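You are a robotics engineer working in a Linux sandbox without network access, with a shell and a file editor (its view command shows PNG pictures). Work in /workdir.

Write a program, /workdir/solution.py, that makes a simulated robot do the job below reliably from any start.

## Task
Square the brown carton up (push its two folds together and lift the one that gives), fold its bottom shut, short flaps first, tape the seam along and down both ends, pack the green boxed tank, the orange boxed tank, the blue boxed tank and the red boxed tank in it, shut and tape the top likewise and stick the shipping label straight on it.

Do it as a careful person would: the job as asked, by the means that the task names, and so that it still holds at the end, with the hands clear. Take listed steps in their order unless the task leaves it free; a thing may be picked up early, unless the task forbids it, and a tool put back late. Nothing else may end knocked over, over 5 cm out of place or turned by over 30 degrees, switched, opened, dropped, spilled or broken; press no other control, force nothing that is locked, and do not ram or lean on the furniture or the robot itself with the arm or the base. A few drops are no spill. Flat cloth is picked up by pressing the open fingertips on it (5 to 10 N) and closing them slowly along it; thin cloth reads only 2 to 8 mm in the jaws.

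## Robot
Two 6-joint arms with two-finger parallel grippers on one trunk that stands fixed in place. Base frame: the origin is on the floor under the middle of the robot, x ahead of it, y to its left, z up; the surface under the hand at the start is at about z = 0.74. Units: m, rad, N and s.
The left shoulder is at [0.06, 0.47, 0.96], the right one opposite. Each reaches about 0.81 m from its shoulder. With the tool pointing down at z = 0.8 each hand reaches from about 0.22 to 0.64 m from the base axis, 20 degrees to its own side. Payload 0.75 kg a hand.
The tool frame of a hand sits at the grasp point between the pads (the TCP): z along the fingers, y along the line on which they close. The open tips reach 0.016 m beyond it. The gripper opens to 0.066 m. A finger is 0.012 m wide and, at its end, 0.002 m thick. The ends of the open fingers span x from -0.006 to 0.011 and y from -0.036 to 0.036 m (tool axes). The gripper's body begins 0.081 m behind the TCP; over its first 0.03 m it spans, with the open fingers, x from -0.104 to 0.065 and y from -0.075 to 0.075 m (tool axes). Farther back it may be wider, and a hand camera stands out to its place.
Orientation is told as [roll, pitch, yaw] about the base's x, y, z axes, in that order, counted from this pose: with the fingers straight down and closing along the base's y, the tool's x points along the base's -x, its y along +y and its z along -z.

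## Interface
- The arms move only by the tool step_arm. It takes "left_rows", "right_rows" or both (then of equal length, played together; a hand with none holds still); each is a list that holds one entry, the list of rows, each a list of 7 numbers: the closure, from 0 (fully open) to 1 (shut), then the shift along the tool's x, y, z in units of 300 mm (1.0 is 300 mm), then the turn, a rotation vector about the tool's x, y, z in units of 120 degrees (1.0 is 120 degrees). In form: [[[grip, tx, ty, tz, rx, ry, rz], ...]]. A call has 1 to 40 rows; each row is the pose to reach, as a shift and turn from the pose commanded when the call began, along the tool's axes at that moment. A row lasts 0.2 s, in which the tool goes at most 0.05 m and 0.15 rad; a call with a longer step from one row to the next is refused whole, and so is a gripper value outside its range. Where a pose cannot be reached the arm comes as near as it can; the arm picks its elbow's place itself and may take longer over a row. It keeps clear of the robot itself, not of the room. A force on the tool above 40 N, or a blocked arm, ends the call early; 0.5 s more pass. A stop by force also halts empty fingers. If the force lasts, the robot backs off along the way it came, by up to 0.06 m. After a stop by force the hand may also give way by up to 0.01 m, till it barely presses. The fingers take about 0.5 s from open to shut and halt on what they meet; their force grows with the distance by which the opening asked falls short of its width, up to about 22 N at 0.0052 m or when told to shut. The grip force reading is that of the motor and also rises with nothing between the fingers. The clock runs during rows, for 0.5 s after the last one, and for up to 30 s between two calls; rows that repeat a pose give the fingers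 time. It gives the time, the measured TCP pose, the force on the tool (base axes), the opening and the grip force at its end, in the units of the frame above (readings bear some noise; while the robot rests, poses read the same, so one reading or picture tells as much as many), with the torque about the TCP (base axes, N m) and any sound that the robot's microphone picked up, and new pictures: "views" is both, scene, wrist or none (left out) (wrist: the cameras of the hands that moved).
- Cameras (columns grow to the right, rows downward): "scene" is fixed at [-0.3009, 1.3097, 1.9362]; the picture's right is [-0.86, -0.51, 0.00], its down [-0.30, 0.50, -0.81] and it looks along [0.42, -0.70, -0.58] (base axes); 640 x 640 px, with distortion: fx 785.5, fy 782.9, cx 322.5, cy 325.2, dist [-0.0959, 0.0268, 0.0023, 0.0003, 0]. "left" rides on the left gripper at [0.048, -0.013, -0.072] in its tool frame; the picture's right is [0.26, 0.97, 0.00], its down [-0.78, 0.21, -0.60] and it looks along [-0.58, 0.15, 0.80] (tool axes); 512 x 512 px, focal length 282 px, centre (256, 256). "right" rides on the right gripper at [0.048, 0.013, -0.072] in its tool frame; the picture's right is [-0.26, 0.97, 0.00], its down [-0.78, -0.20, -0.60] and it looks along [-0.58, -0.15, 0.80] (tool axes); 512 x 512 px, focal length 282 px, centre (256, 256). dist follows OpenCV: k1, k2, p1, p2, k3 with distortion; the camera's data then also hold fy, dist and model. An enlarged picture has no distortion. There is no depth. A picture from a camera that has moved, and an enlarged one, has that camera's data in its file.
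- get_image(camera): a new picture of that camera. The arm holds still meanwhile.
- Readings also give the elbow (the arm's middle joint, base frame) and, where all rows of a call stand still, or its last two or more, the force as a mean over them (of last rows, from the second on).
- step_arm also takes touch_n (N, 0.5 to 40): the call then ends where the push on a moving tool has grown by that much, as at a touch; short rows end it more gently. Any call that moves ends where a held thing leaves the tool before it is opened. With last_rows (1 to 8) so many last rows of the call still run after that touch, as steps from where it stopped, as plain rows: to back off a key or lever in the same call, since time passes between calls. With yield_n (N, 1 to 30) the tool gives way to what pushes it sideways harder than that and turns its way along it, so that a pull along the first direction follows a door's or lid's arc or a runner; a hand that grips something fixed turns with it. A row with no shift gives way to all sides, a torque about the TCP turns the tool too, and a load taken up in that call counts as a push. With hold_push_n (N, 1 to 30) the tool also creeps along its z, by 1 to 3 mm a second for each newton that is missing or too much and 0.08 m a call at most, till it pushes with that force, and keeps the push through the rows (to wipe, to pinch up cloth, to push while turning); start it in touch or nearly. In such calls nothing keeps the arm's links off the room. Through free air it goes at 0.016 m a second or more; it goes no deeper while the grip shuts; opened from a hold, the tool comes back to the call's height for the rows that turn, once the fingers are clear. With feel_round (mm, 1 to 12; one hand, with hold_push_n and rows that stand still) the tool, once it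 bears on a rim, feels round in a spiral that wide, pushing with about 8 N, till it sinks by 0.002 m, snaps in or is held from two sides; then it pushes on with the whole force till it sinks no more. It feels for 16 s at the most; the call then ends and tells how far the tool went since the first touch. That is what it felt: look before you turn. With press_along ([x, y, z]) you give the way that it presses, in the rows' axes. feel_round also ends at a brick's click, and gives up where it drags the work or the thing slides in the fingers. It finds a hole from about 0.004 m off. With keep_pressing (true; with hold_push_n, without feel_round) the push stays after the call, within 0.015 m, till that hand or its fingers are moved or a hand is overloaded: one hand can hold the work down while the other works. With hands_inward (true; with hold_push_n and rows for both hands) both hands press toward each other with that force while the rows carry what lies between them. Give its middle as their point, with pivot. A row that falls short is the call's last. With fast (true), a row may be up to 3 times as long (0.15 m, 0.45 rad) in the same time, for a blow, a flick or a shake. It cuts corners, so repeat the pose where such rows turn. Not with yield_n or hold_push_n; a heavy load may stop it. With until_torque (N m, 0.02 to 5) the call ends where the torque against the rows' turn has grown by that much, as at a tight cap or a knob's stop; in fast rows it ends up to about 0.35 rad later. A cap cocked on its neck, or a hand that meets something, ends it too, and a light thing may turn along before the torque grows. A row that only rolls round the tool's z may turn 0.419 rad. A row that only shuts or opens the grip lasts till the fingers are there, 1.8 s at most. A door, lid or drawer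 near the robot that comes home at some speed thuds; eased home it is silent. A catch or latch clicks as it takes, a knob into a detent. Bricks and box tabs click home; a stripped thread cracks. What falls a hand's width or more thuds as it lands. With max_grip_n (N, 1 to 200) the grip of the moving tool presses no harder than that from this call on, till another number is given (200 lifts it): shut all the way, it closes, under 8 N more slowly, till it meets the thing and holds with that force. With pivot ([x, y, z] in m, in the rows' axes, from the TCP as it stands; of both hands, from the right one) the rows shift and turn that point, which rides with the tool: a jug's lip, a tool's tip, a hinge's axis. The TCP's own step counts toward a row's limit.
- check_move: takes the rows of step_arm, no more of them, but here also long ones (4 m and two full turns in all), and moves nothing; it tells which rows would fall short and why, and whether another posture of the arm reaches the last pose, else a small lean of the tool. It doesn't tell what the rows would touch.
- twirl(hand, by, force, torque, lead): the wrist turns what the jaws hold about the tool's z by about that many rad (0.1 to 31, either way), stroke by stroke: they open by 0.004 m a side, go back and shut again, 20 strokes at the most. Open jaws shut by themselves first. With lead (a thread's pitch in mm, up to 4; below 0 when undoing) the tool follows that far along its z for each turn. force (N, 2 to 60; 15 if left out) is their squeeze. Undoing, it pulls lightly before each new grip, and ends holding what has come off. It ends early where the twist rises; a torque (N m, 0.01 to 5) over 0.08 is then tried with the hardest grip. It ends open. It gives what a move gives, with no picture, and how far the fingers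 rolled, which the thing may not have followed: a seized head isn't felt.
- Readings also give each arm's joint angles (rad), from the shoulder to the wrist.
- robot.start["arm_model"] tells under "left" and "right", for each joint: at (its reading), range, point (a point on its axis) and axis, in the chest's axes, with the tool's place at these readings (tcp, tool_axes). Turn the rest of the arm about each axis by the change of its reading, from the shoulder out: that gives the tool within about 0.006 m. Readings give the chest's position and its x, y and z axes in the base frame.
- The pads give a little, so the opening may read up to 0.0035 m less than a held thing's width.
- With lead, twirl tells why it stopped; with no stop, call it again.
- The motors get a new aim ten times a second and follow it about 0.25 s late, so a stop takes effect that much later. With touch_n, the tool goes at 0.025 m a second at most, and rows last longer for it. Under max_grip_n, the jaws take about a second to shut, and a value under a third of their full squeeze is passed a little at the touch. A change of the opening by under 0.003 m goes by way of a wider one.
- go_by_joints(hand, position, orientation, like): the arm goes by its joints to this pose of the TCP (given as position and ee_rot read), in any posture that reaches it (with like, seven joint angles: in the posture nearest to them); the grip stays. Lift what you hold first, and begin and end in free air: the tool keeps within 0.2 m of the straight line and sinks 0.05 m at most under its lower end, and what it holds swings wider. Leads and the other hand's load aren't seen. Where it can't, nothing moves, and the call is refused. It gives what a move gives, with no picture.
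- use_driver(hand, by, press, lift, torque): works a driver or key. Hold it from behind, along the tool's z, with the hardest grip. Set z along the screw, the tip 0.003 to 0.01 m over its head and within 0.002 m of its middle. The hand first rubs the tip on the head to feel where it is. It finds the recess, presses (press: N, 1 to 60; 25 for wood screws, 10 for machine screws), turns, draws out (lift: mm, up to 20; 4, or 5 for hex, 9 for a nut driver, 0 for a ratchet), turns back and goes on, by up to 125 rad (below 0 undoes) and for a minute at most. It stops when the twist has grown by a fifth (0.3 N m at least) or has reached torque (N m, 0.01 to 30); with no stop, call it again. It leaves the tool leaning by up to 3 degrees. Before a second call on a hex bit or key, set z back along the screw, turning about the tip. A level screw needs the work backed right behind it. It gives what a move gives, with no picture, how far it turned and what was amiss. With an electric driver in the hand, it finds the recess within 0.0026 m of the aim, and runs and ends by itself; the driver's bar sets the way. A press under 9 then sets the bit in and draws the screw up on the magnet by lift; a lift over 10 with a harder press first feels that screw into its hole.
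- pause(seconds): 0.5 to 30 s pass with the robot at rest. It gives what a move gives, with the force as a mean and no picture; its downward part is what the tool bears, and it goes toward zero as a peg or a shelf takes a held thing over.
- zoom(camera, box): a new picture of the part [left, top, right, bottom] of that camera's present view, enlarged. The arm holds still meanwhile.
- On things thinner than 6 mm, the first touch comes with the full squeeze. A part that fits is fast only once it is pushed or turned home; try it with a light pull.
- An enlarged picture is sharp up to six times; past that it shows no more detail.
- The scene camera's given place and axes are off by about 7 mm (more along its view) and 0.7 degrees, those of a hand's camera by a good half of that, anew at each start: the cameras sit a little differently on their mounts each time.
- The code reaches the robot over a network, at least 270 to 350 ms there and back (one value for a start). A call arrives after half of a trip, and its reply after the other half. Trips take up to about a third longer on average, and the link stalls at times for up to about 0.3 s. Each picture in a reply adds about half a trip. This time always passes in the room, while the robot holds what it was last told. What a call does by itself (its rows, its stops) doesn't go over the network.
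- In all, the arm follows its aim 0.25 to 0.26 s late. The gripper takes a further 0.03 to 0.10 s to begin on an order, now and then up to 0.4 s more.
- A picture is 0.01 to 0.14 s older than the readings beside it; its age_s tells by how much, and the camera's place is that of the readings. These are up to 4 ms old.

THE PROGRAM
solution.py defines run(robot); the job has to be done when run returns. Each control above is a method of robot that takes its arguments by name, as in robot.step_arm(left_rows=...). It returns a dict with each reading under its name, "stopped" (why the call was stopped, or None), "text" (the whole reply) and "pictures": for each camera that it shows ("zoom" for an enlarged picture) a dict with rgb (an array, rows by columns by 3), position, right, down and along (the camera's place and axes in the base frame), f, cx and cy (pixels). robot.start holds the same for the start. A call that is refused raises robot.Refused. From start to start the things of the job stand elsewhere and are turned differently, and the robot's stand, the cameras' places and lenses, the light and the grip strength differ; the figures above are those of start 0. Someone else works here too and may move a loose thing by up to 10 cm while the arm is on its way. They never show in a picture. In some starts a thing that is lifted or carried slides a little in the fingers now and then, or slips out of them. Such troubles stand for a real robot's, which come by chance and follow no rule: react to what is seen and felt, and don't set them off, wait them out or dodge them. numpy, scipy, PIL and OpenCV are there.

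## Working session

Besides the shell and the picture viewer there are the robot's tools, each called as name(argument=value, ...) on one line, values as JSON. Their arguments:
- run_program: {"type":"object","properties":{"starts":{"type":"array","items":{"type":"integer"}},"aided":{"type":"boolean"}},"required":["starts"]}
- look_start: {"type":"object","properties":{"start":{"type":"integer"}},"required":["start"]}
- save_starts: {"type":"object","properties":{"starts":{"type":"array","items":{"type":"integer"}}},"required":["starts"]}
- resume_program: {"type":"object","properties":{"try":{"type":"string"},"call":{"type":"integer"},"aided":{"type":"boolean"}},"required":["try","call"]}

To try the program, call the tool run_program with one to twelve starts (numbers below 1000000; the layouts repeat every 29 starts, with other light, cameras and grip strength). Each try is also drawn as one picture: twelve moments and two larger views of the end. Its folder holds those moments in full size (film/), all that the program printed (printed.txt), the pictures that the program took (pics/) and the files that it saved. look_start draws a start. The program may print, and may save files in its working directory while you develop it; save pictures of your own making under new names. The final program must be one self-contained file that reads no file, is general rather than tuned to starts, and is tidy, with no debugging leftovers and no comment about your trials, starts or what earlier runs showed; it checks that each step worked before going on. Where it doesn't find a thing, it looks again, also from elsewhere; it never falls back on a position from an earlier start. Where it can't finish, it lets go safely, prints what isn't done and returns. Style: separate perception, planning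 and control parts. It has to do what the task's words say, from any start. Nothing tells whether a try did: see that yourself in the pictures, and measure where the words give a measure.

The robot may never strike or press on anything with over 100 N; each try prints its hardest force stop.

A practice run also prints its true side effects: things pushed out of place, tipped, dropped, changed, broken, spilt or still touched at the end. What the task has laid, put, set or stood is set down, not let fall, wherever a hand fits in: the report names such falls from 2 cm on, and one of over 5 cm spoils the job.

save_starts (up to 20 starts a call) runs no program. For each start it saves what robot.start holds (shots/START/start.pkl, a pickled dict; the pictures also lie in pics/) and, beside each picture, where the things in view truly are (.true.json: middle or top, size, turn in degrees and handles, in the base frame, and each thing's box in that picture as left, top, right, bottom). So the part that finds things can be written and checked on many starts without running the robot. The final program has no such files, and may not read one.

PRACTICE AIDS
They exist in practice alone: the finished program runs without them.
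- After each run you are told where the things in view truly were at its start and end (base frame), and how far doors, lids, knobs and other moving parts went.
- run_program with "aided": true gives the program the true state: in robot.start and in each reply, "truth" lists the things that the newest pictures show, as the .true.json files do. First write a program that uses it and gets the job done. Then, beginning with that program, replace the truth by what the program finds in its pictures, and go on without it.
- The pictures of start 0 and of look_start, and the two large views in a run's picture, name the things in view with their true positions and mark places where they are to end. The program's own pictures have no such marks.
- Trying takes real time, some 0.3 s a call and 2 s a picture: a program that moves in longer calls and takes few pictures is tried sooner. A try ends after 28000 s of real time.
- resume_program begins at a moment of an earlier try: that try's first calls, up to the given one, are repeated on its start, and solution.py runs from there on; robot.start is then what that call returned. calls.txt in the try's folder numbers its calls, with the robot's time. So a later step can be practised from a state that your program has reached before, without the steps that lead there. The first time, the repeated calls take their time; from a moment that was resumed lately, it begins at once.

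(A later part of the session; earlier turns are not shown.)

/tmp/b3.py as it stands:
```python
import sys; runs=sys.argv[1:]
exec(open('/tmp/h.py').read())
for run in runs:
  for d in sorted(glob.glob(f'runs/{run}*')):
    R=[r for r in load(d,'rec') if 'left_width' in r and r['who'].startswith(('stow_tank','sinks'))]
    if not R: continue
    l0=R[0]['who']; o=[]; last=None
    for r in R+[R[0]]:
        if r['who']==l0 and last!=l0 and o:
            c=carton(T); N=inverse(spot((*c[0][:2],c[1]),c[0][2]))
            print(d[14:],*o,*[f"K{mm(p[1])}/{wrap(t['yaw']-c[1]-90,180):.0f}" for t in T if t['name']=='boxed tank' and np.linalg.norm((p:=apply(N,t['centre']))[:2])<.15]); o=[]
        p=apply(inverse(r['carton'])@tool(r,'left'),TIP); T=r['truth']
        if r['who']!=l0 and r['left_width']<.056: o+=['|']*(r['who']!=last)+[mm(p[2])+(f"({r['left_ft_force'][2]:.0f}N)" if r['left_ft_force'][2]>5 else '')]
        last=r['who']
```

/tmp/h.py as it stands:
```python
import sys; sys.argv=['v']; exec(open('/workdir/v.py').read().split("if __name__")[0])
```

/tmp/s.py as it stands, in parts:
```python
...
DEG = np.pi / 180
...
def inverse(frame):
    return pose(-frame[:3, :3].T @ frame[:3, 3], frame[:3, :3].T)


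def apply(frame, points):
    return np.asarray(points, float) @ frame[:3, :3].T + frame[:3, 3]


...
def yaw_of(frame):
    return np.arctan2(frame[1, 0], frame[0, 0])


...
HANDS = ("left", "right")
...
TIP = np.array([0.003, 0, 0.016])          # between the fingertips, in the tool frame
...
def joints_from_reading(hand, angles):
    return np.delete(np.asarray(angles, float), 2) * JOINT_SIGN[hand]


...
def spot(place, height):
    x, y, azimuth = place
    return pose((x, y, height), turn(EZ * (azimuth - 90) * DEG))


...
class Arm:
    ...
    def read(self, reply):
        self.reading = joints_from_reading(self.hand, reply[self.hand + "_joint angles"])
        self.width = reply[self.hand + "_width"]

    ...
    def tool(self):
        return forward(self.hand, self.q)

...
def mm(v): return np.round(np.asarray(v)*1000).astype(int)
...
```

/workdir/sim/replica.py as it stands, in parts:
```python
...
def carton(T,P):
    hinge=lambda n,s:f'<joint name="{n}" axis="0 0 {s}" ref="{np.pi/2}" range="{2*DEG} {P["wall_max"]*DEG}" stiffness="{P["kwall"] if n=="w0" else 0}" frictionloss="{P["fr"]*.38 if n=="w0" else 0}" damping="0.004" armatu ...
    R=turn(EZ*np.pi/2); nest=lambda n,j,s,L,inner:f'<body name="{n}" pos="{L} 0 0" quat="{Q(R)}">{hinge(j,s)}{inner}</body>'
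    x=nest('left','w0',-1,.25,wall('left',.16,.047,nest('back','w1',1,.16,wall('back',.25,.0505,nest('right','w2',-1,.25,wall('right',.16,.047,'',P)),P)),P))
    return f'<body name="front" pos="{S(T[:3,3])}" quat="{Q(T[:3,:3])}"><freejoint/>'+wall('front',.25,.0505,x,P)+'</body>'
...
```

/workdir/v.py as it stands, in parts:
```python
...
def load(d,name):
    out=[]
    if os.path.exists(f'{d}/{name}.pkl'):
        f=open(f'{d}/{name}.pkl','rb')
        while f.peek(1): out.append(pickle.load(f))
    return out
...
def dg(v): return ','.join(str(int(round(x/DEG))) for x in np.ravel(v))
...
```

```bash
cd /workdir; ./v.py log 063 | cut -c1-900; python3 /tmp/b3.py 063
```

```text
44 | S0@0 | S1@39 edge 295 | S2@104 | S3@159 | S4@220 | S5@250 | S6@355 | S7@404 | S8@469 | S9@518
46 | S0@0 | S1@37 edge 255 | S2@87 | S3@140 | S4@204 | S5@234 | SETBACK 306 a hand has lost what it held pack_tank:603 take_tank:532 | S6@355 | S7@404 | S8@469 | S9@520
58 | S0@0 | S1@37 edge 240 | S2@89 | S3@142 | S4@204 | S5@234 | S6@338 | S7@387 | S8@451 | S9@501
62 | S0@0 | S1@37 edge 300 | SETBACK 43 a hand has lost what it held clear_work_area:568 take_tank:532 | S2@116 | S3@169 | S4@231 | S5@261 | S6@352 | S7@401 | S8@466 | S9@516
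63 | S0@0 | S1@37 edge 255 | S2@92 | S3@145 | S4@206 | S5@236 | SETBACK 340 the tank doesn't go into the carton pack_tank:604 stow_tank:585 | SETBACK 366 the tank doesn't go into the carton pack_tank:604 stow_tank:585 | SETBACK 392 the tank doesn't go into the carton pack_tank:604 stow_tank:585 | SETBACK 417 the tank doesn't go into the carton pack_tank:604 stow_tank:585 | FAIL 431 Trouble("the red tank can't be packed") pack:618 pack_tank:610
64 | S0@0 | S1@37 edge 295 | S2@93 | S3@146 | S4@208 | S5@238 | S6@346 | S7@395 | S8@460 | S9@509
68 | S0@0 | S1@37 edge 250 | S2@140 | S3@193 | S4@253 | S5@283 | S6@388 | S7@437 | SETBACK 562 the roller doesn't bear on the carton tape_seam:450 run_tape:438 roll:420 | S8@649 | SETBACK 685 the left hand can't reach where it has to go stick_label:690 lay_label:673 | SETBACK 715 the label isn't to be seen stick_label:688 take_label:630 find:75 | SETBACK 733 the label isn't to be seen stick_label:688 take_label:630 find:75 | S9@743
70 | S0@0 | S1@37 edge 350 | S2@98 | S3@151 | S4@213 | S5@243 | S6@346 | S7@395 | S8@458 | SETBACK 498 the left hand can't reach where it has to go stick_label:690 lay_label:679 | SETBACK 517 the label isn't to be seen stick_label:688 take_label:630 find:75 | SETBACK 535 the label isn't to be seen stick_label:688 take_label:630 find:75 | S9@545
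76 | S0@0 | S1@37 edge 255 | SETBACK 163 the carton isn't to be seen square_up:301 find_carton:84 find:75 | FAIL 189 Trouble("the carton isn't to be seen") square_up:304 find_lying_carton:78 find:75
44 | 34 | 33 5 -8 | -22 K-31/1
44 | 33 | 33 5 -12 -7 -14 | -19 K-88/3 K37/-1
44 | 44 | 43 15 -3 -4 0 | -9(7N) K-97/4 K92/-2 K-34/1
44 | 34 | 34 6 -9 | -17(6N) K-96/4 K96/-0 K-40/2 K27/-0
46 | 35 | 35 5 -9 | -22 K-32/0
46 | 52 | 51 22 8 9 1 | -16 K-90/0 K36/-1
46 | 34 | 35 7 -10 -11 -9 | -8(8N) K-99/4 K94/-2 K-36/1
46 | 34 | 34 6 -9 | -18 K-99/3 K98/2 K-41/-1 K29/0
58 | 36 | 33 6 -10 | -21 K-33/1
58 | 34 | 34 6 -9 -6 -15 | -23 K-88/3 K40/-0
58 | 45 | 44 15 -1 -4 0 | -3(11N) K-92/-0 K94/-2 K-36/-0
58 | 34 | 33 6 -10 | -22 K-97/-0 K98/3 K-42/-0 K28/-0
62 | 35 | 34 6 -9 | -20 K-36/-1
62 | 35 | 34 5 -10 -6 -16 | -19(5N) K-91/1 K35/-1
62 | 35 | 34 5 -9 -13 -8 | -9(8N) K-98/3 K93/-3 K-35/-1
62 | 35 | 33 6 -10 | -17 K-98/3 K96/-1 K-41/0 K25/-1
63 | 52 | 52 24 9 | -14 K-34/-1
63 | 35 | 35 6 -9 -6 -15 | -20 K-44/1 K49/0
63 | 37 | 36 22(11N) 28 29 22(9N) 28 36 21(11N) 44 28 22(10N) 29 29 21(12N) 30 28 22(13N) 29 28 22(14N) 30 36 20(10N) 22 K-43/2 K46/-1 K-1/-2
63 | 57(16N) K-43/2 K44/-1 K-3/-1 K25/-2
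63 | 59(16N) K-44/3 K44/-1 K-4/-1 K26/0
63 | 60(17N) K-44/3 K44/-1 K-5/-1 K27/0
63 | 60(15N) K-44/3 K44/-1 K-5/0 K25/0
64 | 49 | 48 23 8 | -10 K-33/2
64 | 35 | 33 5 -9 -5 -15 | -20 K-89/0 K38/-2
64 | 35 | 35 6 -9 -12 -7 | -9(7N) K-94/1 K94/-2 K-28/-1
64 | 34 | 34 5 -9 | -12(9N) K-95/2 K98/1 K-33/0 K31/-1
68 | 35 | 33 6 -8 | -20 K-33/0
68 | 35 | 35 6 -8 -5 -15 | -21 K-91/2 K36/-1
68 | 37 | 32 5 -9 -11 -8 | -8(7N) K-99/2 K92/-5 K-38/-1
68 | 33 | 33 7 -9 | -19 K-100/2 K96/0 K-44/0 K25/-1
70 | 35 | 34 8 -8 | -21 K-31/1
70 | 36 | 36 7 -9 -4 -13 | -21 K-86/1 K39/-1
70 | 35 | 35 1 -10 -13 -7 | -8(8N) K-100/2 K93/-3 K-35/0
70 | 33 | 33 6 -9 | -20 K-100/3 K99/3 K-42/1 K29/1
```

```bash
cd /workdir && ./v.py calls 063:63 '268-296' cklwfa | cut -c1-200; ./v.py calls 063:46 '298-308' lwfa | cut -c1-200;  ./v.py calls 063:62 '37-45' lwfa | cut -c1-200
```

```text
# 63
268 509 C405,-101,792 az177 th87.6 t0 K61,-31,-25/-1 L461,52,42 w66.0 F0,-5,-1  
270 517 C405,-101,792 az177 th87.6 t0 K61,-31,-25/-1 L461,55,-4 w66.0 F0,-1,1  
271 518 C405,-101,792 az177 th87.6 t0 K61,-31,-25/-1 L461,54,-2 w66.0 F0,-4,-3  
272 519 C405,-101,792 az177 th87.6 t0 K61,-31,-25/-1 L459,56,-29 w66.0 F2,-1,2  
273 520 C405,-101,792 az177 th87.6 t0 K61,-31,-25/-1 L459,56,-29 w50.4 F0,-1,3  
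274 532 C405,-101,792 az177 th87.6 t0 K61,-31,-25/-1 L460,53,33 w50.4 F0,0,-4  
275 69 C405,-101,792 az177 th87.6 t0 K61,-31,-25/-1 L460,53,33 w50.4 F1,1,-4  
277 582 C406,-18,792 az177 th87.6 t0 K-22,-34,-25/-1 K-19,34,194/-1 L-37,34,201 w50.4 F6,5,-2  
278 583 C406,-19,792 az177 th87.6 t0 K-21,-34,-25/-1 K-17,34,33/-1 L-38,33,35 w50.4 F-2,0,1  
279 579 C406,-19,792 az177 th87.6 t0 K-21,-34,-25/-1 K-17,35,32/-1 L-38,33,35 w50.4 F-1,-1,2  
280 579 C406,-19,792 az177 th87.6 t0 K-21,-34,-25/-1 K-18,34,3/-1 L-39,33,6 w50.4 F-1,-2,2  
281 579 C406,-19,792 az177 th87.6 t0 K-21,-34,-25/-1 K-18,35,-12/-1 L-39,33,-9 w50.4 F-2,-1,2  
282 579 C454,-24,792 az177 th87.6 t0 K-21,-42,-24/-0 K-21,12,-9/-2 L-44,-36,-6 w50.4 F9,10,1  
283 579 C420,-22,792 az176 th87.6 t0 K-19,-44,-24/1 K-14,50,-17/0 L-36,36,-15 w50.4 F-7,-6,-4  
284 590 C420,-22,792 az176 th87.6 t0 K-19,-44,-24/1 K-15,50,-23/0 L-38,36,-20 w50.4 F0,-1,1  
285 594 C420,-22,792 az176 th87.6 t0 K-19,-44,-24/1 K-15,50,-24/0 L-38,35,-21 w58.2 F0,-1,2  
286 595 C418,-22,792 az176 th87.6 t0 K-19,-44,-24/1 K-15,49,-24/0 L-38,37,30 w58.2 F0,0,-3  
287 596 C418,-22,792 az176 th87.6 t0 K-19,-44,-24/1 K-15,49,-24/0 L-39,39,199 w58.2 F-1,1,-3  
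288 506 C418,-22,792 az176 th87.6 t0 K-19,-44,-24/1 K-15,49,-24/0 L-39,40,203 w66.0 F1,1,-2  
289 509 C418,-22,792 az176 th87.6 t0 K-20,-44,-24/1 K-15,49,-24/-0 L298,-111,39 w66.0 F-2,-6,-2  
291 517 C418,-22,792 az176 th87.6 t0 K-19,-44,-24/1 K-15,49,-24/0 L299,-112,-3 w66.0 F-1,-1,2  
292 518 C418,-22,792 az176 th87.6 t0 K-19,-44,-24/1 K-15,49,-24/0 L298,-114,-3 w66.0 F3,5,2  
293 519 C418,-22,792 az176 th87.6 t0 K-20,-44,-24/1 K-15,49,-24/-0 L297,-114,-27 w66.0 F0,-1,2  
294 520 C418,-22,792 az176 th87.6 t0 K-20,-44,-24/1 K-15,49,-24/-0 L297,-114,-26 w50.4 F2,3,5  
295 532 C418,-22,792 az176 th87.6 t0 K-20,-44,-24/1 K-15,49,-24/-0 L296,-113,30 w50.4 F1,0,-3  
296 69 C418,-22,792 az176 th87.6 t0 K-20,-44,-24/1 K-15,49,-24/-0 L296,-113,30 w50.4 F0,1,-4  
# 46
298 509 L265,-78,40 w66.1 F0,0,2  
300 517 L265,-79,-4 w66.1 F-1,0,2  
301 518 L266,-79,-4 w66.1 F1,2,2  
302 518 L266,-80,-4 w66.1 F0,0,1  
303 518 L266,-80,-4 w66.1 F2,2,1  
304 519 L266,-80,-29 w66.1 F1,0,1  
305 520 L268,-81,-29 w50.1 F0,1,3  
306 532 L263,-84,36 w0.0 F-1,-1,1 stopped in row 4 (left hand): the held thing left  
307 145 L266,-76,101 w0.0 F0,0,-3  
308 145 L266,-75,101 w0.0 F-1,0,-3  
# 62
38 509 L-28,209,95 w66.0 F-4,4,1  
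40 517 L-26,210,49 w66.0 F2,-1,2  
41 519 L-27,210,25 w66.0 F2,-2,2  
42 520 L-28,210,23 w0.0 F0,1,1  
43 532 L-25,209,83 w0.0 F0,1,-3  
44 145 L-35,212,150 w0.0 F0,-1,-4  
45 145 L-35,212,151 w0.0 F0,-1,-3  
```

```bash
cd /workdir && ./v.py calls 063:76 '100-150' ctwfa | cut -c1-220
```

```text
# 76
100 196 C400,-93,746 az91 th2.0 t90 L0,105,48 w65.9 F-5,3,1 R0,-275,47 w65.9 F-3,-1,2  
101 197 C400,-93,746 az91 th2.0 t90 L-1,140,4 w65.9 F1,-1,2 R-2,-301,4 w65.9 F1,2,2  
102 198 C400,-93,746 az91 th2.0 t90 L-1,141,4 w65.9 F1,-2,1 R0,-301,4 w65.9 F-2,-1,2  
103 198 C400,-93,746 az91 th2.0 t90 L1,139,4 w65.9 F-4,2,2 R2,-301,4 w65.9 F-1,-1,1  
104 198 C400,-93,746 az91 th2.0 t90 L1,139,5 w65.9 F-4,3,3 R-1,-302,4 w65.9 F4,1,-3  
105 199 C400,-93,746 az91 th2.0 t90 L2,139,2 w65.1 F-8,7,14 R-4,-303,1 w65.5 F-3,-1,13  
106 201 C400,-93,746 az91 th2.0 t90 L2,139,3 w65.9 F-2,1,-1 R-2,-303,1 w65.9 F4,2,-3  
107 202 C400,-87,746 az91 th2.0 t90 L2,139,3 w65.9 F-1,0,-2 R2,-284,3 w65.9 F-4,-2,2  
108 203 C401,-86,746 az91 th2.0 t90 L5,139,3 w65.9 F2,8,-3 R2,-283,3 w65.9 F-4,-12,1  
109 204 C402,-85,756 az91 th2.0 t89 L5,138,3 w65.9 F3,8,-4 R4,-281,21 w65.9 F2,-9,-3  
110 207 C406,-85,759 az91 th2.0 t89 L9,138,6 w65.9 F-5,21,1 R6,-282,23 w65.9 F-2,-19,0  
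111 207 C410,-85,760 az91 th10.7 t89 L14,137,7 w65.9 F-6,25,1 R9,-281,24 w65.9 F-6,-23,4  
112 207 C414,-86,758 az91 th9.7 t89 L18,138,3 w65.9 F-6,31,1 R13,-282,24 w65.9 F-7,-29,3  
113 207 C408,-84,756 az91 th8.7 t89 L13,138,3 w65.9 F5,9,0 R9,-280,22 w65.9 F7,-12,-2  
114 216 C412,-80,780 az91 th26.5 t90 L15,135,3 w65.9 F0,13,-1 R14,-268,67 w65.9 F-1,-13,0  
115 218 C410,-47,824 az91 th78.6 t90 L14,116,4 w65.9 F-4,9,0 R14,-182,153 w65.9 F-3,-6,2  
116 221 C410,-105,774 az91 th22.1 t90 L14,114,4 w65.9 F-3,3,1 R9,-308,70 w65.9 F5,1,-2  
117 223 C410,-105,774 az91 th22.1 t90 L14,115,63 w65.9 F4,-3,-1 R9,-308,111 w65.9 F0,0,-4  
118 69 C410,-105,774 az91 th22.1 t90 L2,143,63 w65.9 F4,-6,-2 R-2,-289,111 w65.9 F-1,0,-3  
119 69 C410,-105,774 az91 th22.1 t90 L-95,96,246 w65.9 F3,-5,0 R0,-288,113 w65.9 F0,0,-2  
120 69 C410,-105,774 az91 th22.1 t90 L-96,97,246 w65.9 F3,-5,0 R2,-294,114 w65.9 F-2,0,-1  
121 69 C410,-105,774 az91 th22.1 t90 L-96,97,246 w65.9 F4,-4,0 R-140,-225,247 w65.9 F3,1,1  
124 238 C410,-105,774 az91 th22.1 t90 L-1,109,56 w65.9 F-4,3,2 R-139,-227,247 w65.9 F3,1,0  
125 238 C410,-106,774 az91 th22.1 t90 L-1,108,56 w65.9 F-4,3,2 R1,-250,107 w65.9 F-5,0,0  
126 239 C410,-106,774 az91 th22.1 t90 L-1,108,22 w65.9 F1,-1,1 R1,-251,71 w65.9 F1,-1,2  
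127 240 C410,-106,774 az91 th22.1 t90 L-1,109,17 w65.9 F-7,7,13 R0,-251,61 w65.9 F1,-1,2  
128 241 C411,-98,782 az92 th28.7 t90 L-4,100,20 w65.9 F2,3,2 R3,-225,74 w65.9 F0,-7,-4  
129 243 C412,-112,823 az90 th49.4 t90 L1,81,99 w65.9 F-1,5,-4 R-2,-230,91 w60.7 F2,-2,4  
130 243 C418,-116,850 az89 th68.9 t90 L10,75,129 w50.3 F1,10,5 R2,-230,116 w40.7 F0,-6,4  
131 243 C419,-114,861 az89 th75.9 t90 L10,75,135 w40.3 F2,1,0 R4,-225,123 w40.7 F0,-2,0 stopped in row 2 (right hand): the held thing left 
132 243 C416,-116,861 az91 th77.5 t90 L5,72,133 w40.3 F0,4,1 R4,-226,125 w40.3 F-2,-4,4  
133 243 C414,-115,873 az91 th89.3 t90 L3,58,149 w52.5 F0,6,-4 R1,-210,136 w52.5 F4,-6,0  
134 243 C414,-115,880 az90 th96.6 t90 L3,47,164 w65.9 F0,5,-3 R0,-199,140 w65.9 F3,-4,-2  
135 248 C366,-66,879 az232 th132.7 t6 L-8,66,181 w65.9 F-5,4,26 R-33,-121,132 w65.9 F-5,-5,4  
136 251 C375,-72,877 az231 th135.0 t4 L3,59,182 w65.9 F-9,17,28 R-26,-119,126 w65.9 F-7,-17,0  
137 253 C382,-30,908 az250 th110.1 t26 L-35,133,161 w65.9 F2,-6,11 R0,-186,131 w65.9 F-2,-1,-1  
138 69 C381,-29,907 az251 th110.6 t26 L-70,140,30 w65.5 F1,-2,13 R82,-144,0 w65.9 F-2,-1,-1  
139 69 C216,57,968 az224 th62.4 t84 L-189,152,213 w65.5 F0,0,-2 R82,-143,1 w65.9 F-1,-1,0  
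140 69 C216,57,968 az224 th62.4 t84 L-189,152,213 w65.5 F1,0,-2 R82,-143,1 w65.9 F-2,-1,-1  
141 69 C217,58,969 az224 th62.5 t84 L-189,151,215 w65.5 F1,-1,-1 R-70,-234,215 w65.9 F2,2,3  
144 69 C170,24,960 az212 th103.2 t87 L-282,37,212 w65.9 F0,-1,5 R-71,-234,214 w65.9 F2,1,2  
145 69 C170,24,960 az212 th103.2 t87 L-283,36,211 w65.9 F1,0,5 R67,-283,201 w65.9 F-4,-1,-2  
148 69 C342,148,846 az215 th59.4 t78 L-113,293,219 w65.5 F-5,-2,-2 R68,-282,202 w65.9 F-2,0,-2  
149 69 C342,148,845 az215 th59.4 t78 L-113,294,220 w65.5 F-4,0,-1 R-228,-215,218 w65.9 F-1,3,1  
```

```bash
cd /workdir && for r in 061 062 063; do ./v.py calls $r 'stand_up' ctwf | awk '/^#/{if(a)print t"\n"a"\n"b"\n"c; t=$0;a=b=c=""; next}{a=b;b=c;c=$0}END{print t"\n"a"\n"b"\n"c}' ; done | sed 's/w6[56]\.[0-9] //g' | cut -c1-120 | paste - - - - | awk '{print $2, $5,$6,$7,$8,$9,$10,$11,$12,"|",$17,$18,$20,$22,"|",$25,$26,$27,$28,$29,$30}'
```

```text
18 C374,-60,871 az237 th128.6 t0 L-24,78,134 F-2,5,2 R-41,-121,135 F-5,-4,3 | th135.0 t0 F-2,11,4 F-5,-10,6 | C378,-68,871 az251 th93.4 t0 L-53,143,131 F2,-3,-3
32 C401,-55,871 az239 th131.5 t0 L11,-41,135 F-1,4,1 R-9,-234,134 F-5,-3,3 | th135.0 t0 F-2,12,4 F-7,-11,6 | C406,-62,871 az253 th94.2 t0 L-13,26,128 F3,-2,-3
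34 C369,-56,871 az235 th131.6 t0 L-8,-8,132 F-3,5,4 R-29,-204,134 F-5,-3,4 | th135.0 t0 F4,7,-2 F-7,-12,5 | C374,-65,871 az252 th95.1 t0 L-42,55,128 F3,-3,-4
35 C406,-55,871 az234 th132.4 t0 L14,-17,134 F-3,4,4 R-6,-212,132 F-5,-5,4 | th135.0 t0 F4,4,-2 F-6,-10,3 | C410,-65,871 az253 th94.9 t0 L-27,46,130 F3,-3,-3
36 C380,-55,871 az236 th128.1 t0 L-17,-8,132 F-3,5,2 R-37,-208,134 F-4,-4,4 | th135.0 t0 F4,4,-2 F-6,-8,4 | C382,-68,871 az252 th93.1 t0 L-53,55,128 F3,-3,-4
37 C444,-53,871 az236 th130.8 t0 L28,100,134 F-3,4,3 R12,-98,132 F-5,-5,4 | th135.0 t0 F6,3,-3 F-6,-9,4 | C452,-64,871 az252 th94.4 t0 L-3,164,131 F4,-3,-4
39 C374,-55,871 az236 th129.6 t0 L-15,89,132 F-2,4,2 R-35,-113,133 F-5,-3,2 | th135.0 t0 F2,9,4 F-7,-11,4 | C378,-63,871 az252 th93.7 t0 L-47,153,128 F4,-3,-4
40 C378,-54,871 az236 th130.1 t0 L-31,60,134 F-1,3,1 R-49,-136,133 F-4,-5,4 | th135.0 t0 F4,5,-3 F-6,-10,5 | C380,-62,871 az253 th94.0 t0 L-70,124,128 F3,-3,-3
45         |     |      
42 C374,-56,871 az238 th130.2 t0 L-9,42,132 F-2,4,3 R-28,-156,136 F-5,-3,2 | th135.0 t0 F0,8,5 F-7,-11,6 | C378,-64,871 az253 th93.4 t0 L-39,106,130 F3,-3,-3
46 C376,-52,873 az239 th129.0 t1 L-16,0,134 F-3,4,3 R-36,-202,132 F-4,-3,1 | th135.0 t0 F-3,11,5 F-6,-10,2 | C380,-60,871 az254 th94.4 t0 L-46,64,128 F2,-2,-3
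59 C410,-44,871 az234 th123.2 t0 L14,83,132 F-2,4,2 R-2,-115,132 F-6,-4,3 | th132.0 t0 F5,0,-3 F-6,-4,2 | C415,-43,871 az246 th89.7 t0 L-16,149,128 F3,-3,-3
60 C403,-55,871 az234 th132.4 t0 L14,92,134 F-3,4,3 R-4,-103,134 F-6,-3,3 | th135.0 t0 F5,6,-3 F-8,-10,4 | C408,-65,871 az252 th95.4 t0 L-22,156,131 F3,-3,-4
65 C374,-56,871 az234 th129.8 t0 L-27,5,138 F-2,4,3 R-48,-192,136 F-4,-4,3 | th135.0 t0 F4,4,-3 F-6,-9,5 | C378,-66,871 az251 th93.8 t0 L-62,68,134 F3,-3,-4
67 C370,-55,871 az235 th129.6 t0 L-23,6,130 F-3,4,2 R-43,-194,133 F-5,-5,2 | th135.0 t0 F5,4,-2 F-5,-10,4 | C374,-64,871 az253 th93.5 t0 L-60,70,127 F2,-3,-4
69 C379,-55,872 az237 th128.3 t1 L-16,59,135 F-2,3,2 R-34,-141,133 F-4,-3,2 | th135.0 t0 F4,4,-2 F-5,-8,3 | C384,-63,871 az254 th93.6 t0 L-51,123,130 F3,-3,-4
74 C383,-52,871 az233 th125.8 t0 L-7,-22,140 F-3,4,3 R-27,-216,132 F-5,-4,4 | th134.8 t0 F-1,5,2 F-5,-3,2 | C388,-50,871 az244 th93.0 t0 L-37,45,133 F3,-3,-3
44 C412,-49,871 az229 th120.3 t0 L12,67,140 F-2,3,3 R-9,-129,135 F-5,-4,3 | th130.5 t0 F4,0,-2 F-6,-4,3 | C416,-45,871 az244 th89.5 t0 L-21,133,131 F3,-2,-3
46 C372,-50,871 az231 th132.4 t0 L10,-4,135 F-3,3,2 R-11,-199,132 F-4,-4,4 | th135.0 t0 F5,5,-3 F-7,-11,5 | C376,-60,871 az253 th95.4 t0 L-41,58,128 F3,-2,-4
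58 C380,-54,871 az236 th130.1 t0 L-34,4,132 F-1,3,3 R-51,-192,134 F-4,-3,4 | th135.0 t0 F5,5,-3 F-6,-10,5 | C385,-64,871 az252 th94.4 t0 L-68,68,129 F3,-3,-4
62 C408,-58,872 az237 th130.6 t0 L13,73,132 F-4,4,2 R-3,-127,131 F-4,-4,1 | th135.0 t0 F5,6,-2 F-5,-9,2 | C415,-66,871 az253 th93.3 t0 L-21,137,129 F4,-2,-4
63 C372,-56,871 az234 th129.9 t0 L-7,-5,133 F-2,4,3 R-29,-206,133 F-5,-3,3 | th135.0 t0 F4,5,-2 F-7,-11,6 | C376,-66,871 az252 th93.4 t0 L-44,58,128 F3,-3,-4
64 C407,-56,871 az235 th131.2 t0 L6,-7,134 F-4,5,2 R-13,-205,134 F-5,-4,3 | th135.0 t0 F5,6,-2 F-7,-9,4 | C412,-65,871 az253 th94.2 t0 L-29,57,128 F3,-4,-4
68 C378,-54,871 az238 th129.5 t0 L-19,92,132 F-1,4,2 R-35,-110,134 F-4,-4,3 | th135.0 t0 F2,8,1 F-6,-11,5 | C380,-62,871 az253 th93.4 t0 L-51,155,127 F3,-3,-3
70 C431,-55,871 az237 th132.0 t0 L18,7,134 F-3,5,2 R-1,-185,134 F-6,-5,3 | th135.0 t0 F5,5,-2 F-7,-9,4 | C438,-66,871 az254 th93.6 t0 L-14,72,128 F3,-3,-4
76 C366,-66,879 az232 th132.7 t6 L-8,66,181 F-5,4,26 R-33,-121,132 F-5,-5,4 | th135.0 t4 F-9,17,28 F-7,-17,0 | C382,-30,908 az250 th110.1 t26 L-35,133,161 F2,-6,11
```

```bash
cd /workdir && sed -n '/^def lying_cradles/,/^def on_wall/p' src/5_plans.py; grep -n "def cradle" -A14 src/5_plans.py | head -40; ./v.py pics 063:76 '138-150' 420 4; ls runs/063_start76/film
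```

```text
def lying_cradles(frame, angle, backs=(0, 0)):
    span, inner = diagonal(angle)
    middle = np.array([0, 0.13 - span / 2 * cos(inner), 0.001 + span / 2 * sin(inner)])
    return cradles(frame, middle, angle, inner, (np.clip(58, 86 - angle, 90 - angle), 70), (FULL_OPENING,) * 2, backs)


def rocked_cradles(frame, angle, dip, gaps):
    """The carton rests on its lower corner with both folds at one height."""
    return cradles(frame, np.array([0, -0.08, 0.008 + LONG * sin(diagonal(angle)[1])]), angle, 0, (dip, dip), gaps)


def rolled_cradles(middle, angle, roll, back=0.0):
    """The carton hangs by its folds, rolled about the line between them, which is the y axis of `middle`."""
    dips = 15 * cos(roll) + np.array([-0.6, 1]) * (angle / 2 - diagonal(angle)[1]) * sin(roll)
    tools = cradles(middle @ about(0 * EZ, roll * DEG * EY), 0 * EZ, angle, 0, dips, (FULL_OPENING,) * 2, (back, back))
    return {hand: tool @ about(TIP, -EY * 20 * DEG * sin(roll)) for hand, tool in tools.items()}


def squaring_room():
    """Points on the rim of the flat carton, and on the fingers that open it."""
    rim = [(x, y, 0.003) for x in np.linspace(-0.13, 0.13, 9) for y in (0.128, 0.05, -0.288)]
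    tools = [*on_flat(np.eye(4), AT_FOLDS, (0, 0)).values()]
    tools += [lying_cradles(pose(x * EX), 25, (0.003, 0))["left"] for x in (0.005, 0.02)]
    fingers = [apply(tool, corners[8::3]) for tool in tools
               for length in (0, 0.02, 0.04, 0.055) for _, corners in finger_parts(FULL_OPENING, length)]
    return np.array(rim), np.vstack(fingers)


def roomy_place(frame, edge, blocks):
    """Where the flat carton leaves room for the fingers at its folds, near enough for the arms to push hard."""
    options = np.array([(x, frame[1, 3] + y, yaw) for x in np.arange(max(edge + 0.07, 0.39), 0.47, 0.01)
                        for y in np.arange(-0.08, 0.141, 0.005) for yaw in (-0.1, -0.05, 0, 0.05, 0.1)])
    places = [pose((x, y, TABLE), turn(yaw * EZ)) for x, y, yaw in options]

    def lack(points):
        gaps = gaps_to(np.vstack([apply(place, points) for place in places])[:, None], 0, blocks).min(axis=1)
        return np.maximum(0.012 - gaps, 0).reshape(len(places), -1)

    rim, fingers = map(lack, squaring_room())
    off_middle = np.abs(options - (0.405, np.clip(frame[1, 3], 0.02, 0.08), 0))
    return places[np.argmin(8 * rim.max(axis=1) + 0.1 * (rim.sum(axis=1) + fingers.sum(axis=1)) + off_middle @ (0.12, 0.03, 0.04))]


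def in_the_way(tank, flat):
    """Whether a tank lies too near where the flat carton is opened or the standing one is worked on."""
    fingers = apply(flat, squaring_room()[1])
    return tank[1, 3] < NEAREST_TANK or gaps_to(fingers[None], 0, [block(-TANK / 2, TANK / 2, tank)]).min() < 0.004


def on_wall(frame, hold, out=0.0, rise=0.0):
65:def cradles(frame, middle, angle, slope, dips, gaps, backs=(0, 0)):
66-    """Each hand has one fold between its open fingertips; the line between the folds has this middle and slope."""
67-    span, inner = diagonal(angle)
68-    tools = {}
69-    for (hand, side), dip, gap, back in zip(SIDE.items(), dips, gaps, backs):
70-        upper, lower = (angle - inner + slope, inner - slope)[::side]
71-        over, under = np.tan(min(89, upper + dip) * DEG), np.tan(max(0, lower - dip) * DEG)
72-        fold = middle + side * (span / 2 + BOARD + back) * np.array([0, cos(slope), -sin(slope)])
73-        rotation, depth = pointing(-90 * side, dip, -90 * side), gap / (over + under)
74-        upward = rotation[:, 1] * np.sign(rotation[2, 1])
75-        tools[hand] = frame @ tip_at(fold + depth * rotation[:, 2] + (gap / 2 - depth * under) * upward, rotation)
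76-    return tools
77-
78-
79-def lying_cradles(frame, angle, backs=(0, 0)):
5 pictures
00_0s.png
01_21s.png
02_48s.png
03_69s.png
04_102s.png
05_123s.png
06_157s.png
07_187s.png
08_241s.png
09_286s.png
10_363s.png
11_406s.png
```

View /tmp/m.png

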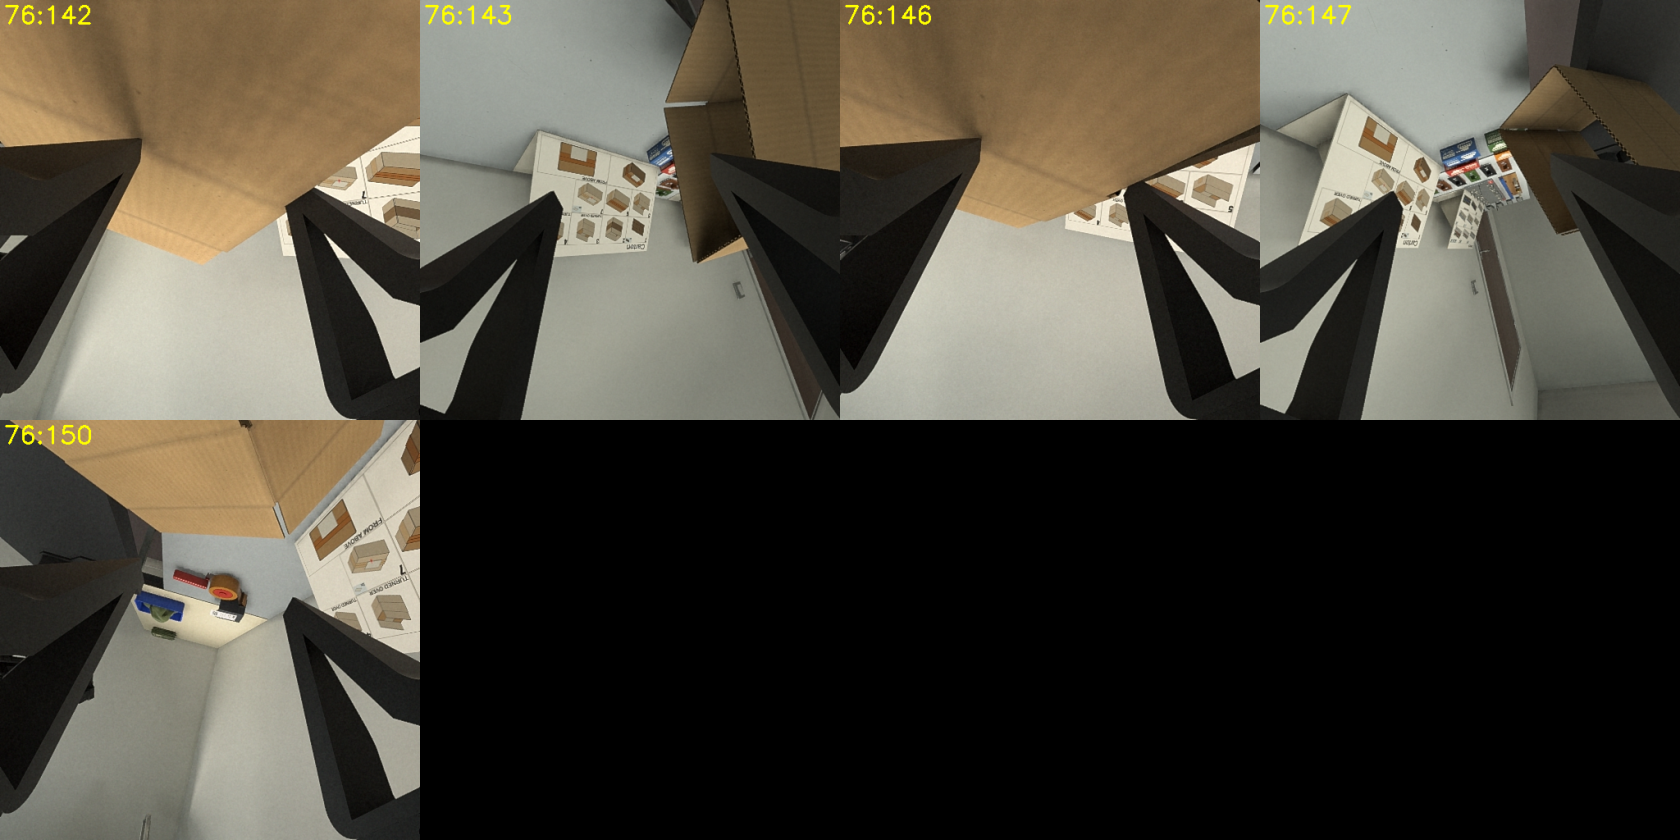

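```bash
cd /workdir && cat > /tmp/c4.py <<'E'
exec(open('/tmp/h.py').read())
for d,a,b in(('063_start76',133,138),('061_start18',0,0)):
  R=load('runs/'+d,'rec')
  S=[r for r in R if 'left_width' in r and r['who'].startswith('stand_up')][-5:]
  for r in S:
    print(r['n'],r['time'],[(mm(apply(tool(r,h),TIP)),dg(joints_from_reading(h,r[h+'_joint angles']))) for h in HANDS],np.round(r['left_ft_force']),np.round(r['left_wrist_torque'],1))
  print([(mm(t['centre']),t['yaw']) for t in S[-1]['truth'] if t['name']=='boxed tank'])
  print([(mm(t['centre']),t['yaw']) for t in S[0]['truth'] if t['name']=='boxed tank'])
E
python3 /tmp/c4.py
```

```text
133 275.3 [('413,30,889', '-34,35,103,-106,55,48'), ('418,-238,876', '5,32,116,79,78,-57')] [-0.  6. -4.] [ 0.1 -0.  -0.1]
134 276.6 [('413,20,904', '-36,34,102,-105,53,45'), ('417,-227,880', '7,31,116,80,77,-56')] [-0.  5. -3.] [ 0.  0. -0.]
135 281.1 [('402,38,921', '-38,26,115,-124,49,-32'), ('382,-149,872', '19,35,105,70,79,42')] [-5.  4. 26.] [-0.3  0.8  0. ]
136 282.5 [('414,31,922', '-40,27,115,-133,47,-28'), ('389,-147,866', '20,39,97,64,83,45')] [-9. 17. 28.] [-0.7  0.9 -0.8]
137 285.8 [('373,105,901', '-36,20,133,-136,53,-20'), ('417,-213,871', '10,39,96,61,88,43')] [ 2. -6. 11.] [-1.6  0.   0.3]
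[('338,220,761', 180.0), ('333,301,761', 179.0), ('484,217,761', 0.0), ('508,299,761', 179.0)]
[('338,220,761', 180.0), ('333,301,761', 179.0), ('484,217,761', 0.0), ('508,299,761', 179.0)]
138 406.4 [('423,27,892', '-34,36,100,-105,55,46'), ('431,-237,877', '5,32,114,78,78,-55')] [ 0.  3. -4.] [-0.  0. -0.]
139 407.7 [('423,19,906', '-35,35,99,-104,54,43'), ('429,-226,881', '6,32,114,80,78,-54')] [ 0.  3. -4.] [ 0. -0. -0.]
140 412.3 [('397,51,874', '-37,30,116,-121,47,-31'), ('385,-149,875', '19,34,105,70,78,42')] [-2.  5.  2.] [0.1 0.  0. ]
141 413.7 [('412,46,873', '-39,30,116,-130,43,-28'), ('390,-138,875', '21,39,96,66,83,45')] [-3. 11.  4.] [-0.2  0.1 -0.3]
142 417.1 [('367,114,871', '-36,22,134,-135,50,-18'), ('420,-213,872', '10,39,96,61,88,43')] [ 2. -3. -3.] [0.1 0.1 0.1]
[('333,219,761', 179.0), ('335,300,761', 7.0), ('484,217,761', 0.0), ('501,299,761', -179.0)]
[('333,219,761', 179.0), ('335,300,761', 7.0), ('484,217,761', 0.0), ('501,299,761', -179.0)]
```

```bash
cd /workdir && cat > /tmp/c5.py <<'E'
import sys; runs=sys.argv[1:]
exec(open('/tmp/h.py').read())
for run in runs:
  for d in sorted(glob.glob(f'runs/{run}*')):
    R=[r for r in load(d,'rec') if 'left_width' in r and r['who'].startswith(('stow_tank','sinks'))]
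    if not R: continue
    l0=R[0]['who']; G=[]; last=None
    for r in R:
        if r['who']==l0 and last!=l0: G.append([])
        G[-1].append(r); last=r['who']
    line=[]
    for g in G[:4]:
        g=[r for r in g if carton(r['truth'])]; c0=carton(g[0]['truth']); N0=inverse(spot((*c0[0][:2],c0[1]),c0[0][2]))
        moves=np.array([apply(N0,carton(r['truth'])[0]) for r in g])
        held=[r for r in g if r['left_width']<.056]; r=held[min(3,len(held)-1)]
        tip=apply(inverse(r['carton'])@tool(r,'left'),TIP)
        ks=[apply(N0,t['centre']) for t in r['truth'] if t['name']=='boxed tank']; k=min(ks,key=lambda p:np.linalg.norm(p-tip-(.02,0,0)))
        line.append(f"x{mm(k[0])}/tip{mm(tip[0])} cx{mm(moves[np.abs(moves[:,0]).argmax(),0])} cy{mm(moves[:,1].min())}..{mm(moves[:,1].max())}".ljust(30))
    print(d[5:8],d[14:],*line,sep=' | ')
E
python3 /tmp/c5.py 062 063
```

```text
062 | 42 | x-9/tip-39 cx0 cy0..0          | x-12/tip-40 cx0 cy0..0         | x-16/tip-40 cx-2 cy-2..1       | x-12/tip-40 cx0 cy0..1        
062 | 46 | x-12/tip-41 cx0 cy0..0         | x-12/tip-40 cx-1 cy-5..0       | x-13/tip-38 cx-1 cy-1..0       | x-15/tip-42 cx0 cy-1..0       
062 | 59 | x-17/tip-40 cx0 cy0..0         | x-11/tip-40 cx0 cy-1..0        | x-10/tip-39 cx0 cy0..0         | x-14/tip-41 cx-1 cy0..1       
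062 | 60 | x-11/tip-40 cx0 cy0..0         | x-14/tip-40 cx0 cy0..0         | x-14/tip-41 cx-2 cy-2..1       | x-13/tip-39 cx0 cy0..2        
062 | 65 | x-14/tip-40 cx0 cy0..0         | x-13/tip-41 cx0 cy0..0         | x-16/tip-40 cx-1 cy-1..1       | x-14/tip-40 cx0 cy0..0        
062 | 67 | x-16/tip-41 cx0 cy0..0         | x-17/tip-40 cx-4 cy-5..0       | x-10/tip-39 cx-1 cy-3..0       | x-12/tip-39 cx-1 cy-1..0      
062 | 69 | x-20/tip-42 cx0 cy0..0         | x-18/tip-41 cx-2 cy-3..0       | x-15/tip-40 cx-2 cy-1..1       | x-11/tip-38 cx-2 cy0..4       
062 | 74 | x-16/tip-41 cx0 cy0..0         | x-15/tip-38 cx0 cy0..0         | x-13/tip-39 cx-1 cy-2..1       | x-17/tip-40 cx-1 cy0..3       
063 | 44 | x-12/tip-38 cx0 cy0..0         | x-12/tip-40 cx0 cy0..0         | x-8/tip-39 cx-4 cy-5..0        | x-13/tip-40 cx-1 cy0..0       
063 | 46 | x-12/tip-38 cx0 cy0..0         | x-12/tip-37 cx0 cy0..0         | x-12/tip-38 cx-1 cy-1..0       | x-12/tip-38 cx-1 cy0..0       
063 | 58 | x-13/tip-39 cx0 cy0..0         | x-10/tip-39 cx0 cy0..0         | x-15/tip-38 cx-3 cy-5..0       | x-11/tip-39 cx-1 cy0..0       
063 | 62 | x-13/tip-39 cx0 cy0..0         | x-13/tip-40 cx0 cy-1..0        | x-13/tip-39 cx-1 cy-4..2       | x-12/tip-40 cx-1 cy0..0       
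063 | 63 | x-16/tip-37 cx0 cy0..0         | x-19/tip-39 cx-2 cy-48..0      | x-15/tip-41 cx-7 cy-2..0       | x-22/tip-44 cx-1 cy-1..0      
063 | 64 | x-15/tip-36 cx-2 cy-3..0       | x-14/tip-38 cx-1 cy0..0        | x-9/tip-39 cx-3 cy-7..1        | x-11/tip-39 cx-2 cy-4..0      
063 | 68 | x-14/tip-38 cx0 cy0..0         | x-15/tip-38 cx0 cy0..0         | x-12/tip-38 cx-1 cy0..3        | x-14/tip-38 cx-1 cy0..0       
063 | 70 | x-12/tip-38 cx0 cy0..0         | x-4/tip-38 cx0 cy-1..0         | x-6/tip-37 cx-1 cy0..4         | x-9/tip-39 cx-1 cy0..1        
```

```bash
cd /workdir && sed -n 14,27p sim/replica.py | cut -c1-700; sed -n '/^def hand_spheres/,/^def arm_spheres/p' src/4_travel.py; sed -n '/^def finger_parts/,/^def /p' src/2_things.py; sed -n 1,22p src/2_things.py
```

```text
def arm(h,play):
    c='class="arm"'; J=lambda j:f'<joint name="{h}{j}" axis="{S(JOINT_AXIS[j])}" frictionloss="{play[j]*K[j]}" damping="{K[j]*0.08}" armature="{[.15,.15,.1,.03,.02,.01][j]}" solreffriction="0.004 1" solimpfriction="0.999 0.9999 0.001"/>'
    s=1 if h=='right' else -1
    fing=''.join(f'<body name="{h}f{k}" gravcomp="1"><joint name="{h}f{k}" type="slide" axis="0 {1-2*k} 0" range="0 0.033" armature="1" damping="150"/><geom name="{h}.finger{k}" type="mesh" mesh="finger{k}" {c} mass="0.02" priority="1" friction="{MUF} 0.002 0.0001" condim="4"/></body>' for k in(0,1))
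    return f'''<body pos="{S(SHOULDER[h])}" gravcomp="1">{J(0)}<geom name="{h}.base" type="cylinder" size="0.05 0.03" {c} mass=".2"/>
<body gravcomp="1">{J(1)}<geom name="{h}.upper" type="capsule" fromto="0 0 0.02 0 0 0.3" size="0.025" {c} mass=".79"/>
<body pos="{S(LINK[1])}" gravcomp="1">{J(2)}<geom name="{h}.elbow" size="0.045" {c} mass=".2"/><geom name="{h}.fore" type="capsule" fromto="0 0 0.03 0 0 0.26" size="0.028" {c} mass=".5"/>
<body pos="0 0 0.3" gravcomp="1">{J(3)}<geom name="{h}.wrist" size="0.038" {c} mass=".1"/><body gravcomp="1">{J(4)}<geom name="{h}.wrist2" type="capsule" fromto="0 0 0 0 0 0.03" size="0.03" {c} mass=".1"/>
<body name="{h}tool" pos="0 0 {HAND_LENGTH}" gravcomp="1">{J(5)}
{box(h+'.motor',(-.03,-.03,-.165),(.03,.03,-.096),c+' mass=".35"')}{box(h+'.rail',(-.02,-.075,-.096),(.02,.075,-.072),c+' mass=".1"')}
{box(h+'.bracket',(-.104,-.024,-.137),(-.06,.024,-.092),c+' mass=".05"')}{box(h+'.strut',(-.06,-.012,-.137),(-.03,.012,-.115),c+' mass=".01"')}{box(h+'.cam',(.041,s*.015-.012,-.092),(.065,s*.015+.012,-.068),c+' mass=".01"')}{fing}
</body></body></body></body></body></body>'''.replace('class="arm"',f'class="arm" contype="{2 if s>0 else 4}" conaffinity="{5 if s>0 else 3}"')
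def wall(name,L,H,inner,P):
    """frame: x along the wall from its hinge, y inward, z up"""
def hand_spheres(hand, opening):
    """Spheres (x, y, z, radius in the tool frame) that cover a hand."""
    fingers = [(0.002, side * (opening / 2 + out), z, radius) for side in (-1, 1)
               for out, z, radius in ((0.002, 0.008, 0.01), (0.007, -0.015, 0.016), (0.012, -0.048, 0.028))]
    rail = [(0, y, -0.084, 0.026) for y in (-0.055, -0.02, 0.02, 0.055)]
    camera = (0.053, 0.015 if hand == "right" else -0.015, -0.08, 0.02)
    return np.array(fingers + rail + [camera, (0, 0, -0.135, 0.044), (-0.08, 0, -0.115, 0.038), (0, 0, -0.195, 0.046)])


def arm_spheres(hand, qs, on_tool):
def finger_parts(opening, length):
    """So much of both fingers' ends, in the tool frame."""
    tip = box((-0.0016, -0.0006, 0.0169), (0.0083, 0.0004, 0.0169))
    root = tip + length * box((-0.338, 0.088, -1), (0.208, 0.413, -1))
    return [("dark", (np.vstack([tip, root]) + EY * opening / 2) * (1, side, 1)) for side in (-1, 1)]


def flat_parts(form):


# ======================================================================
# The things of the job, as lists of (paint, corners of a convex part)
# ======================================================================

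TABLE = 0.74
LONG, SHORT, FLAP, BOARD = 0.25, 0.16, 0.08, 0.003    # the carton's inner sides, its flaps, its thickness
LONG_HINGE, SHORT_HINGE = 0.0505, 0.047               # from the middle of the walls
OUTSIDE = np.array([SHORT / 2, LONG / 2, LONG_HINGE]) + BOARD    # half the size of the shut carton
TANK = np.array([0.115, 0.052, 0.042])
TANK_PAINTS = ("green", "orange", "blue", "red")
LABEL = np.array([0.114, 0.076])
LABEL_HEIGHT = 0.075                                  # on its feeder
GUN_HEIGHT = 0.029                                    # of its middle, as it lies
ROLL, ROLL_RADIUS = np.array([0.031, 0.009, 0]), 0.0535
ROLLER, ROLLER_RADIUS = np.array([0.141, -0.05, 0]), 0.012
GUN_NECK = np.array([-0.04, -0.0185, -0.013])         # where the fingertips hold the handle
EXTENTS = {"gun": [((-0.04, -0.065, -0.03), (0.155, 0.063, 0.028)), ((-0.155, -0.03, -0.03), (-0.03, -0.007, 0.015))],
           "label": [((-0.057, -0.06, -0.075), (0.086, 0.06, 0.002))], **dict.fromkeys(TANK_PAINTS, [(-TANK / 2, TANK / 2)])}
GUN_SPHERES = np.array([[0.031, 0.009, 0, 0.06], [0.137, -0.043, 0, 0.032], [0.095, -0.025, 0, 0.035],
                        [-0.09, -0.018, 0, 0.02], [-0.135, -0.018, 0, 0.02]])
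```

```bash
cd /workdir && sed -n '/^def holding_down/,/^def [a-z]/p' src/5_plans.py | head -8; cat > /tmp/c6.py <<'E'
exec(open('/tmp/h.py').read())
for d in sorted(glob.glob('runs/06[123]*')):
  S=[r for r in load(d,'rec') if 'left_width' in r and r['who'].startswith('lay_label') and 'left_rows' in r['args']]
  if S: print(d[5:],mm(S[0]['carton'][:2,3]),round(yaw_of(S[0]['carton'])/DEG),*[dg(joints_from_reading('left',r['left_joint angles'])[3:]) for r in S[::3]],sep=' | ')
E
python3 /tmp/c6.py
```

```text
def holding_down(top, x, y, z, dip=60, azimuth=-90):
    """The left fingertips on the shut carton."""
    return top @ tip_at((x, y, z), pointing(azimuth, dip), 1)


def gun_grip(dip):
061_start18 | 404,-69 | 49 | 25,37,-40 | 28,34,-44 | 24,38,-38 | 21,42,-34 | 18,47,-30 | 16,54,-26
061_start32 | 403,-40 | 46 | 27,33,-37 | 30,29,-40 | 25,33,-34 | 22,36,-31 | 20,40,-28 | 18,44,-25
061_start34 | 406,-68 | 47 | 22,37,-39 | 24,34,-41 | 20,37,-36 | 17,42,-32 | 15,47,-29 | 13,53,-26
061_start35 | 405,-71 | 46 | 21,34,-32 | 23,31,-34 | 19,35,-28 | 17,40,-25 | 14,45,-22 | 12,51,-19
061_start36 | 404,-67 | 46 | 26,35,-38 | 28,32,-40 | 24,36,-34 | 22,41,-31 | 19,46,-27 | 18,52,-25
061_start37 | 418,-70 | 46 | 22,32,-34 | 25,30,-38 | 21,34,-33 | 19,38,-30 | 16,45,-26 | 14,57,-21
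061_start39 | 409,-69 | 48 | 21,38,-40 | 24,34,-43 | 19,39,-37 | 17,43,-33 | 14,48,-30 | 12,56,-25
061_start40 | 404,-65 | 47 | 26,36,-40 | 28,33,-42 | 24,37,-38 | 21,41,-33 | 19,45,-30 | 17,52,-26
062_start42 | 406,-67 | 47 | 23,37,-33 | 26,34,-36 | 21,38,-30 | 19,42,-27 | 17,47,-23 | 15,53,-20
062_start59 | 405,-67 | 46 | 23,40,-35 | 25,36,-37 | 21,40,-32 | 18,44,-28 | 16,49,-25 | 14,56,-22
062_start60 | 410,-66 | 47 | 22,37,-35 | 24,34,-38 | 20,38,-33 | 18,43,-29 | 15,47,-25 | 13,56,-22
062_start65 | 404,-64 | 47 | 27,35,-38 | 29,32,-41 | 25,36,-36 | 23,40,-32 | 20,45,-28 | 18,50,-26
062_start67 | 407,-69 | 47 | 25,37,-38 | 27,35,-41 | 24,38,-36 | 21,43,-32 | 18,49,-29 | 16,55,-25
062_start69 | 405,-75 | 47 | 25,37,-39 | 27,34,-41 | 23,38,-36 | 21,42,-32 | 18,48,-29 | 16,56,-25
062_start74 | 405,-55 | 47 | 23,33,-37 | 25,30,-39 | 21,34,-34 | 18,38,-30 | 16,42,-26 | 14,47,-24
063_start44 | 408,-72 | 49 | 27,37,-38 | 30,34,-43 | 26,39,-37 | 23,43,-33 | 21,47,-30 | 19,56,-25
063_start46 | 405,-67 | 47 | 26,38,-40 | 28,35,-43 | 25,39,-38 | 22,44,-34 | 19,48,-30 | 17,55,-27
063_start58 | 405,-67 | 48 | 25,35,-38 | 28,32,-41 | 24,35,-37 | 21,41,-32 | 19,45,-29 | 17,51,-25
063_start62 | 410,-68 | 47 | 21,36,-39 | 24,33,-43 | 20,37,-37 | 17,41,-33 | 15,47,-30 | 12,53,-26
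063_start64 | 406,-66 | 48 | 23,34,-35 | 25,31,-38 | 21,35,-33 | 18,39,-29 | 16,44,-25 | 14,50,-22
063_start68 | 411,-76 | 47 | 20,38,-37 | 22,35,-39 | 18,40,-34 | 16,44,-30 | 14,50,-27
063_start70 | 418,-69 | 47 | 24,36,-39 | 27,32,-42 | 23,37,-37 | 21,42,-33 | 18,48,-30
```

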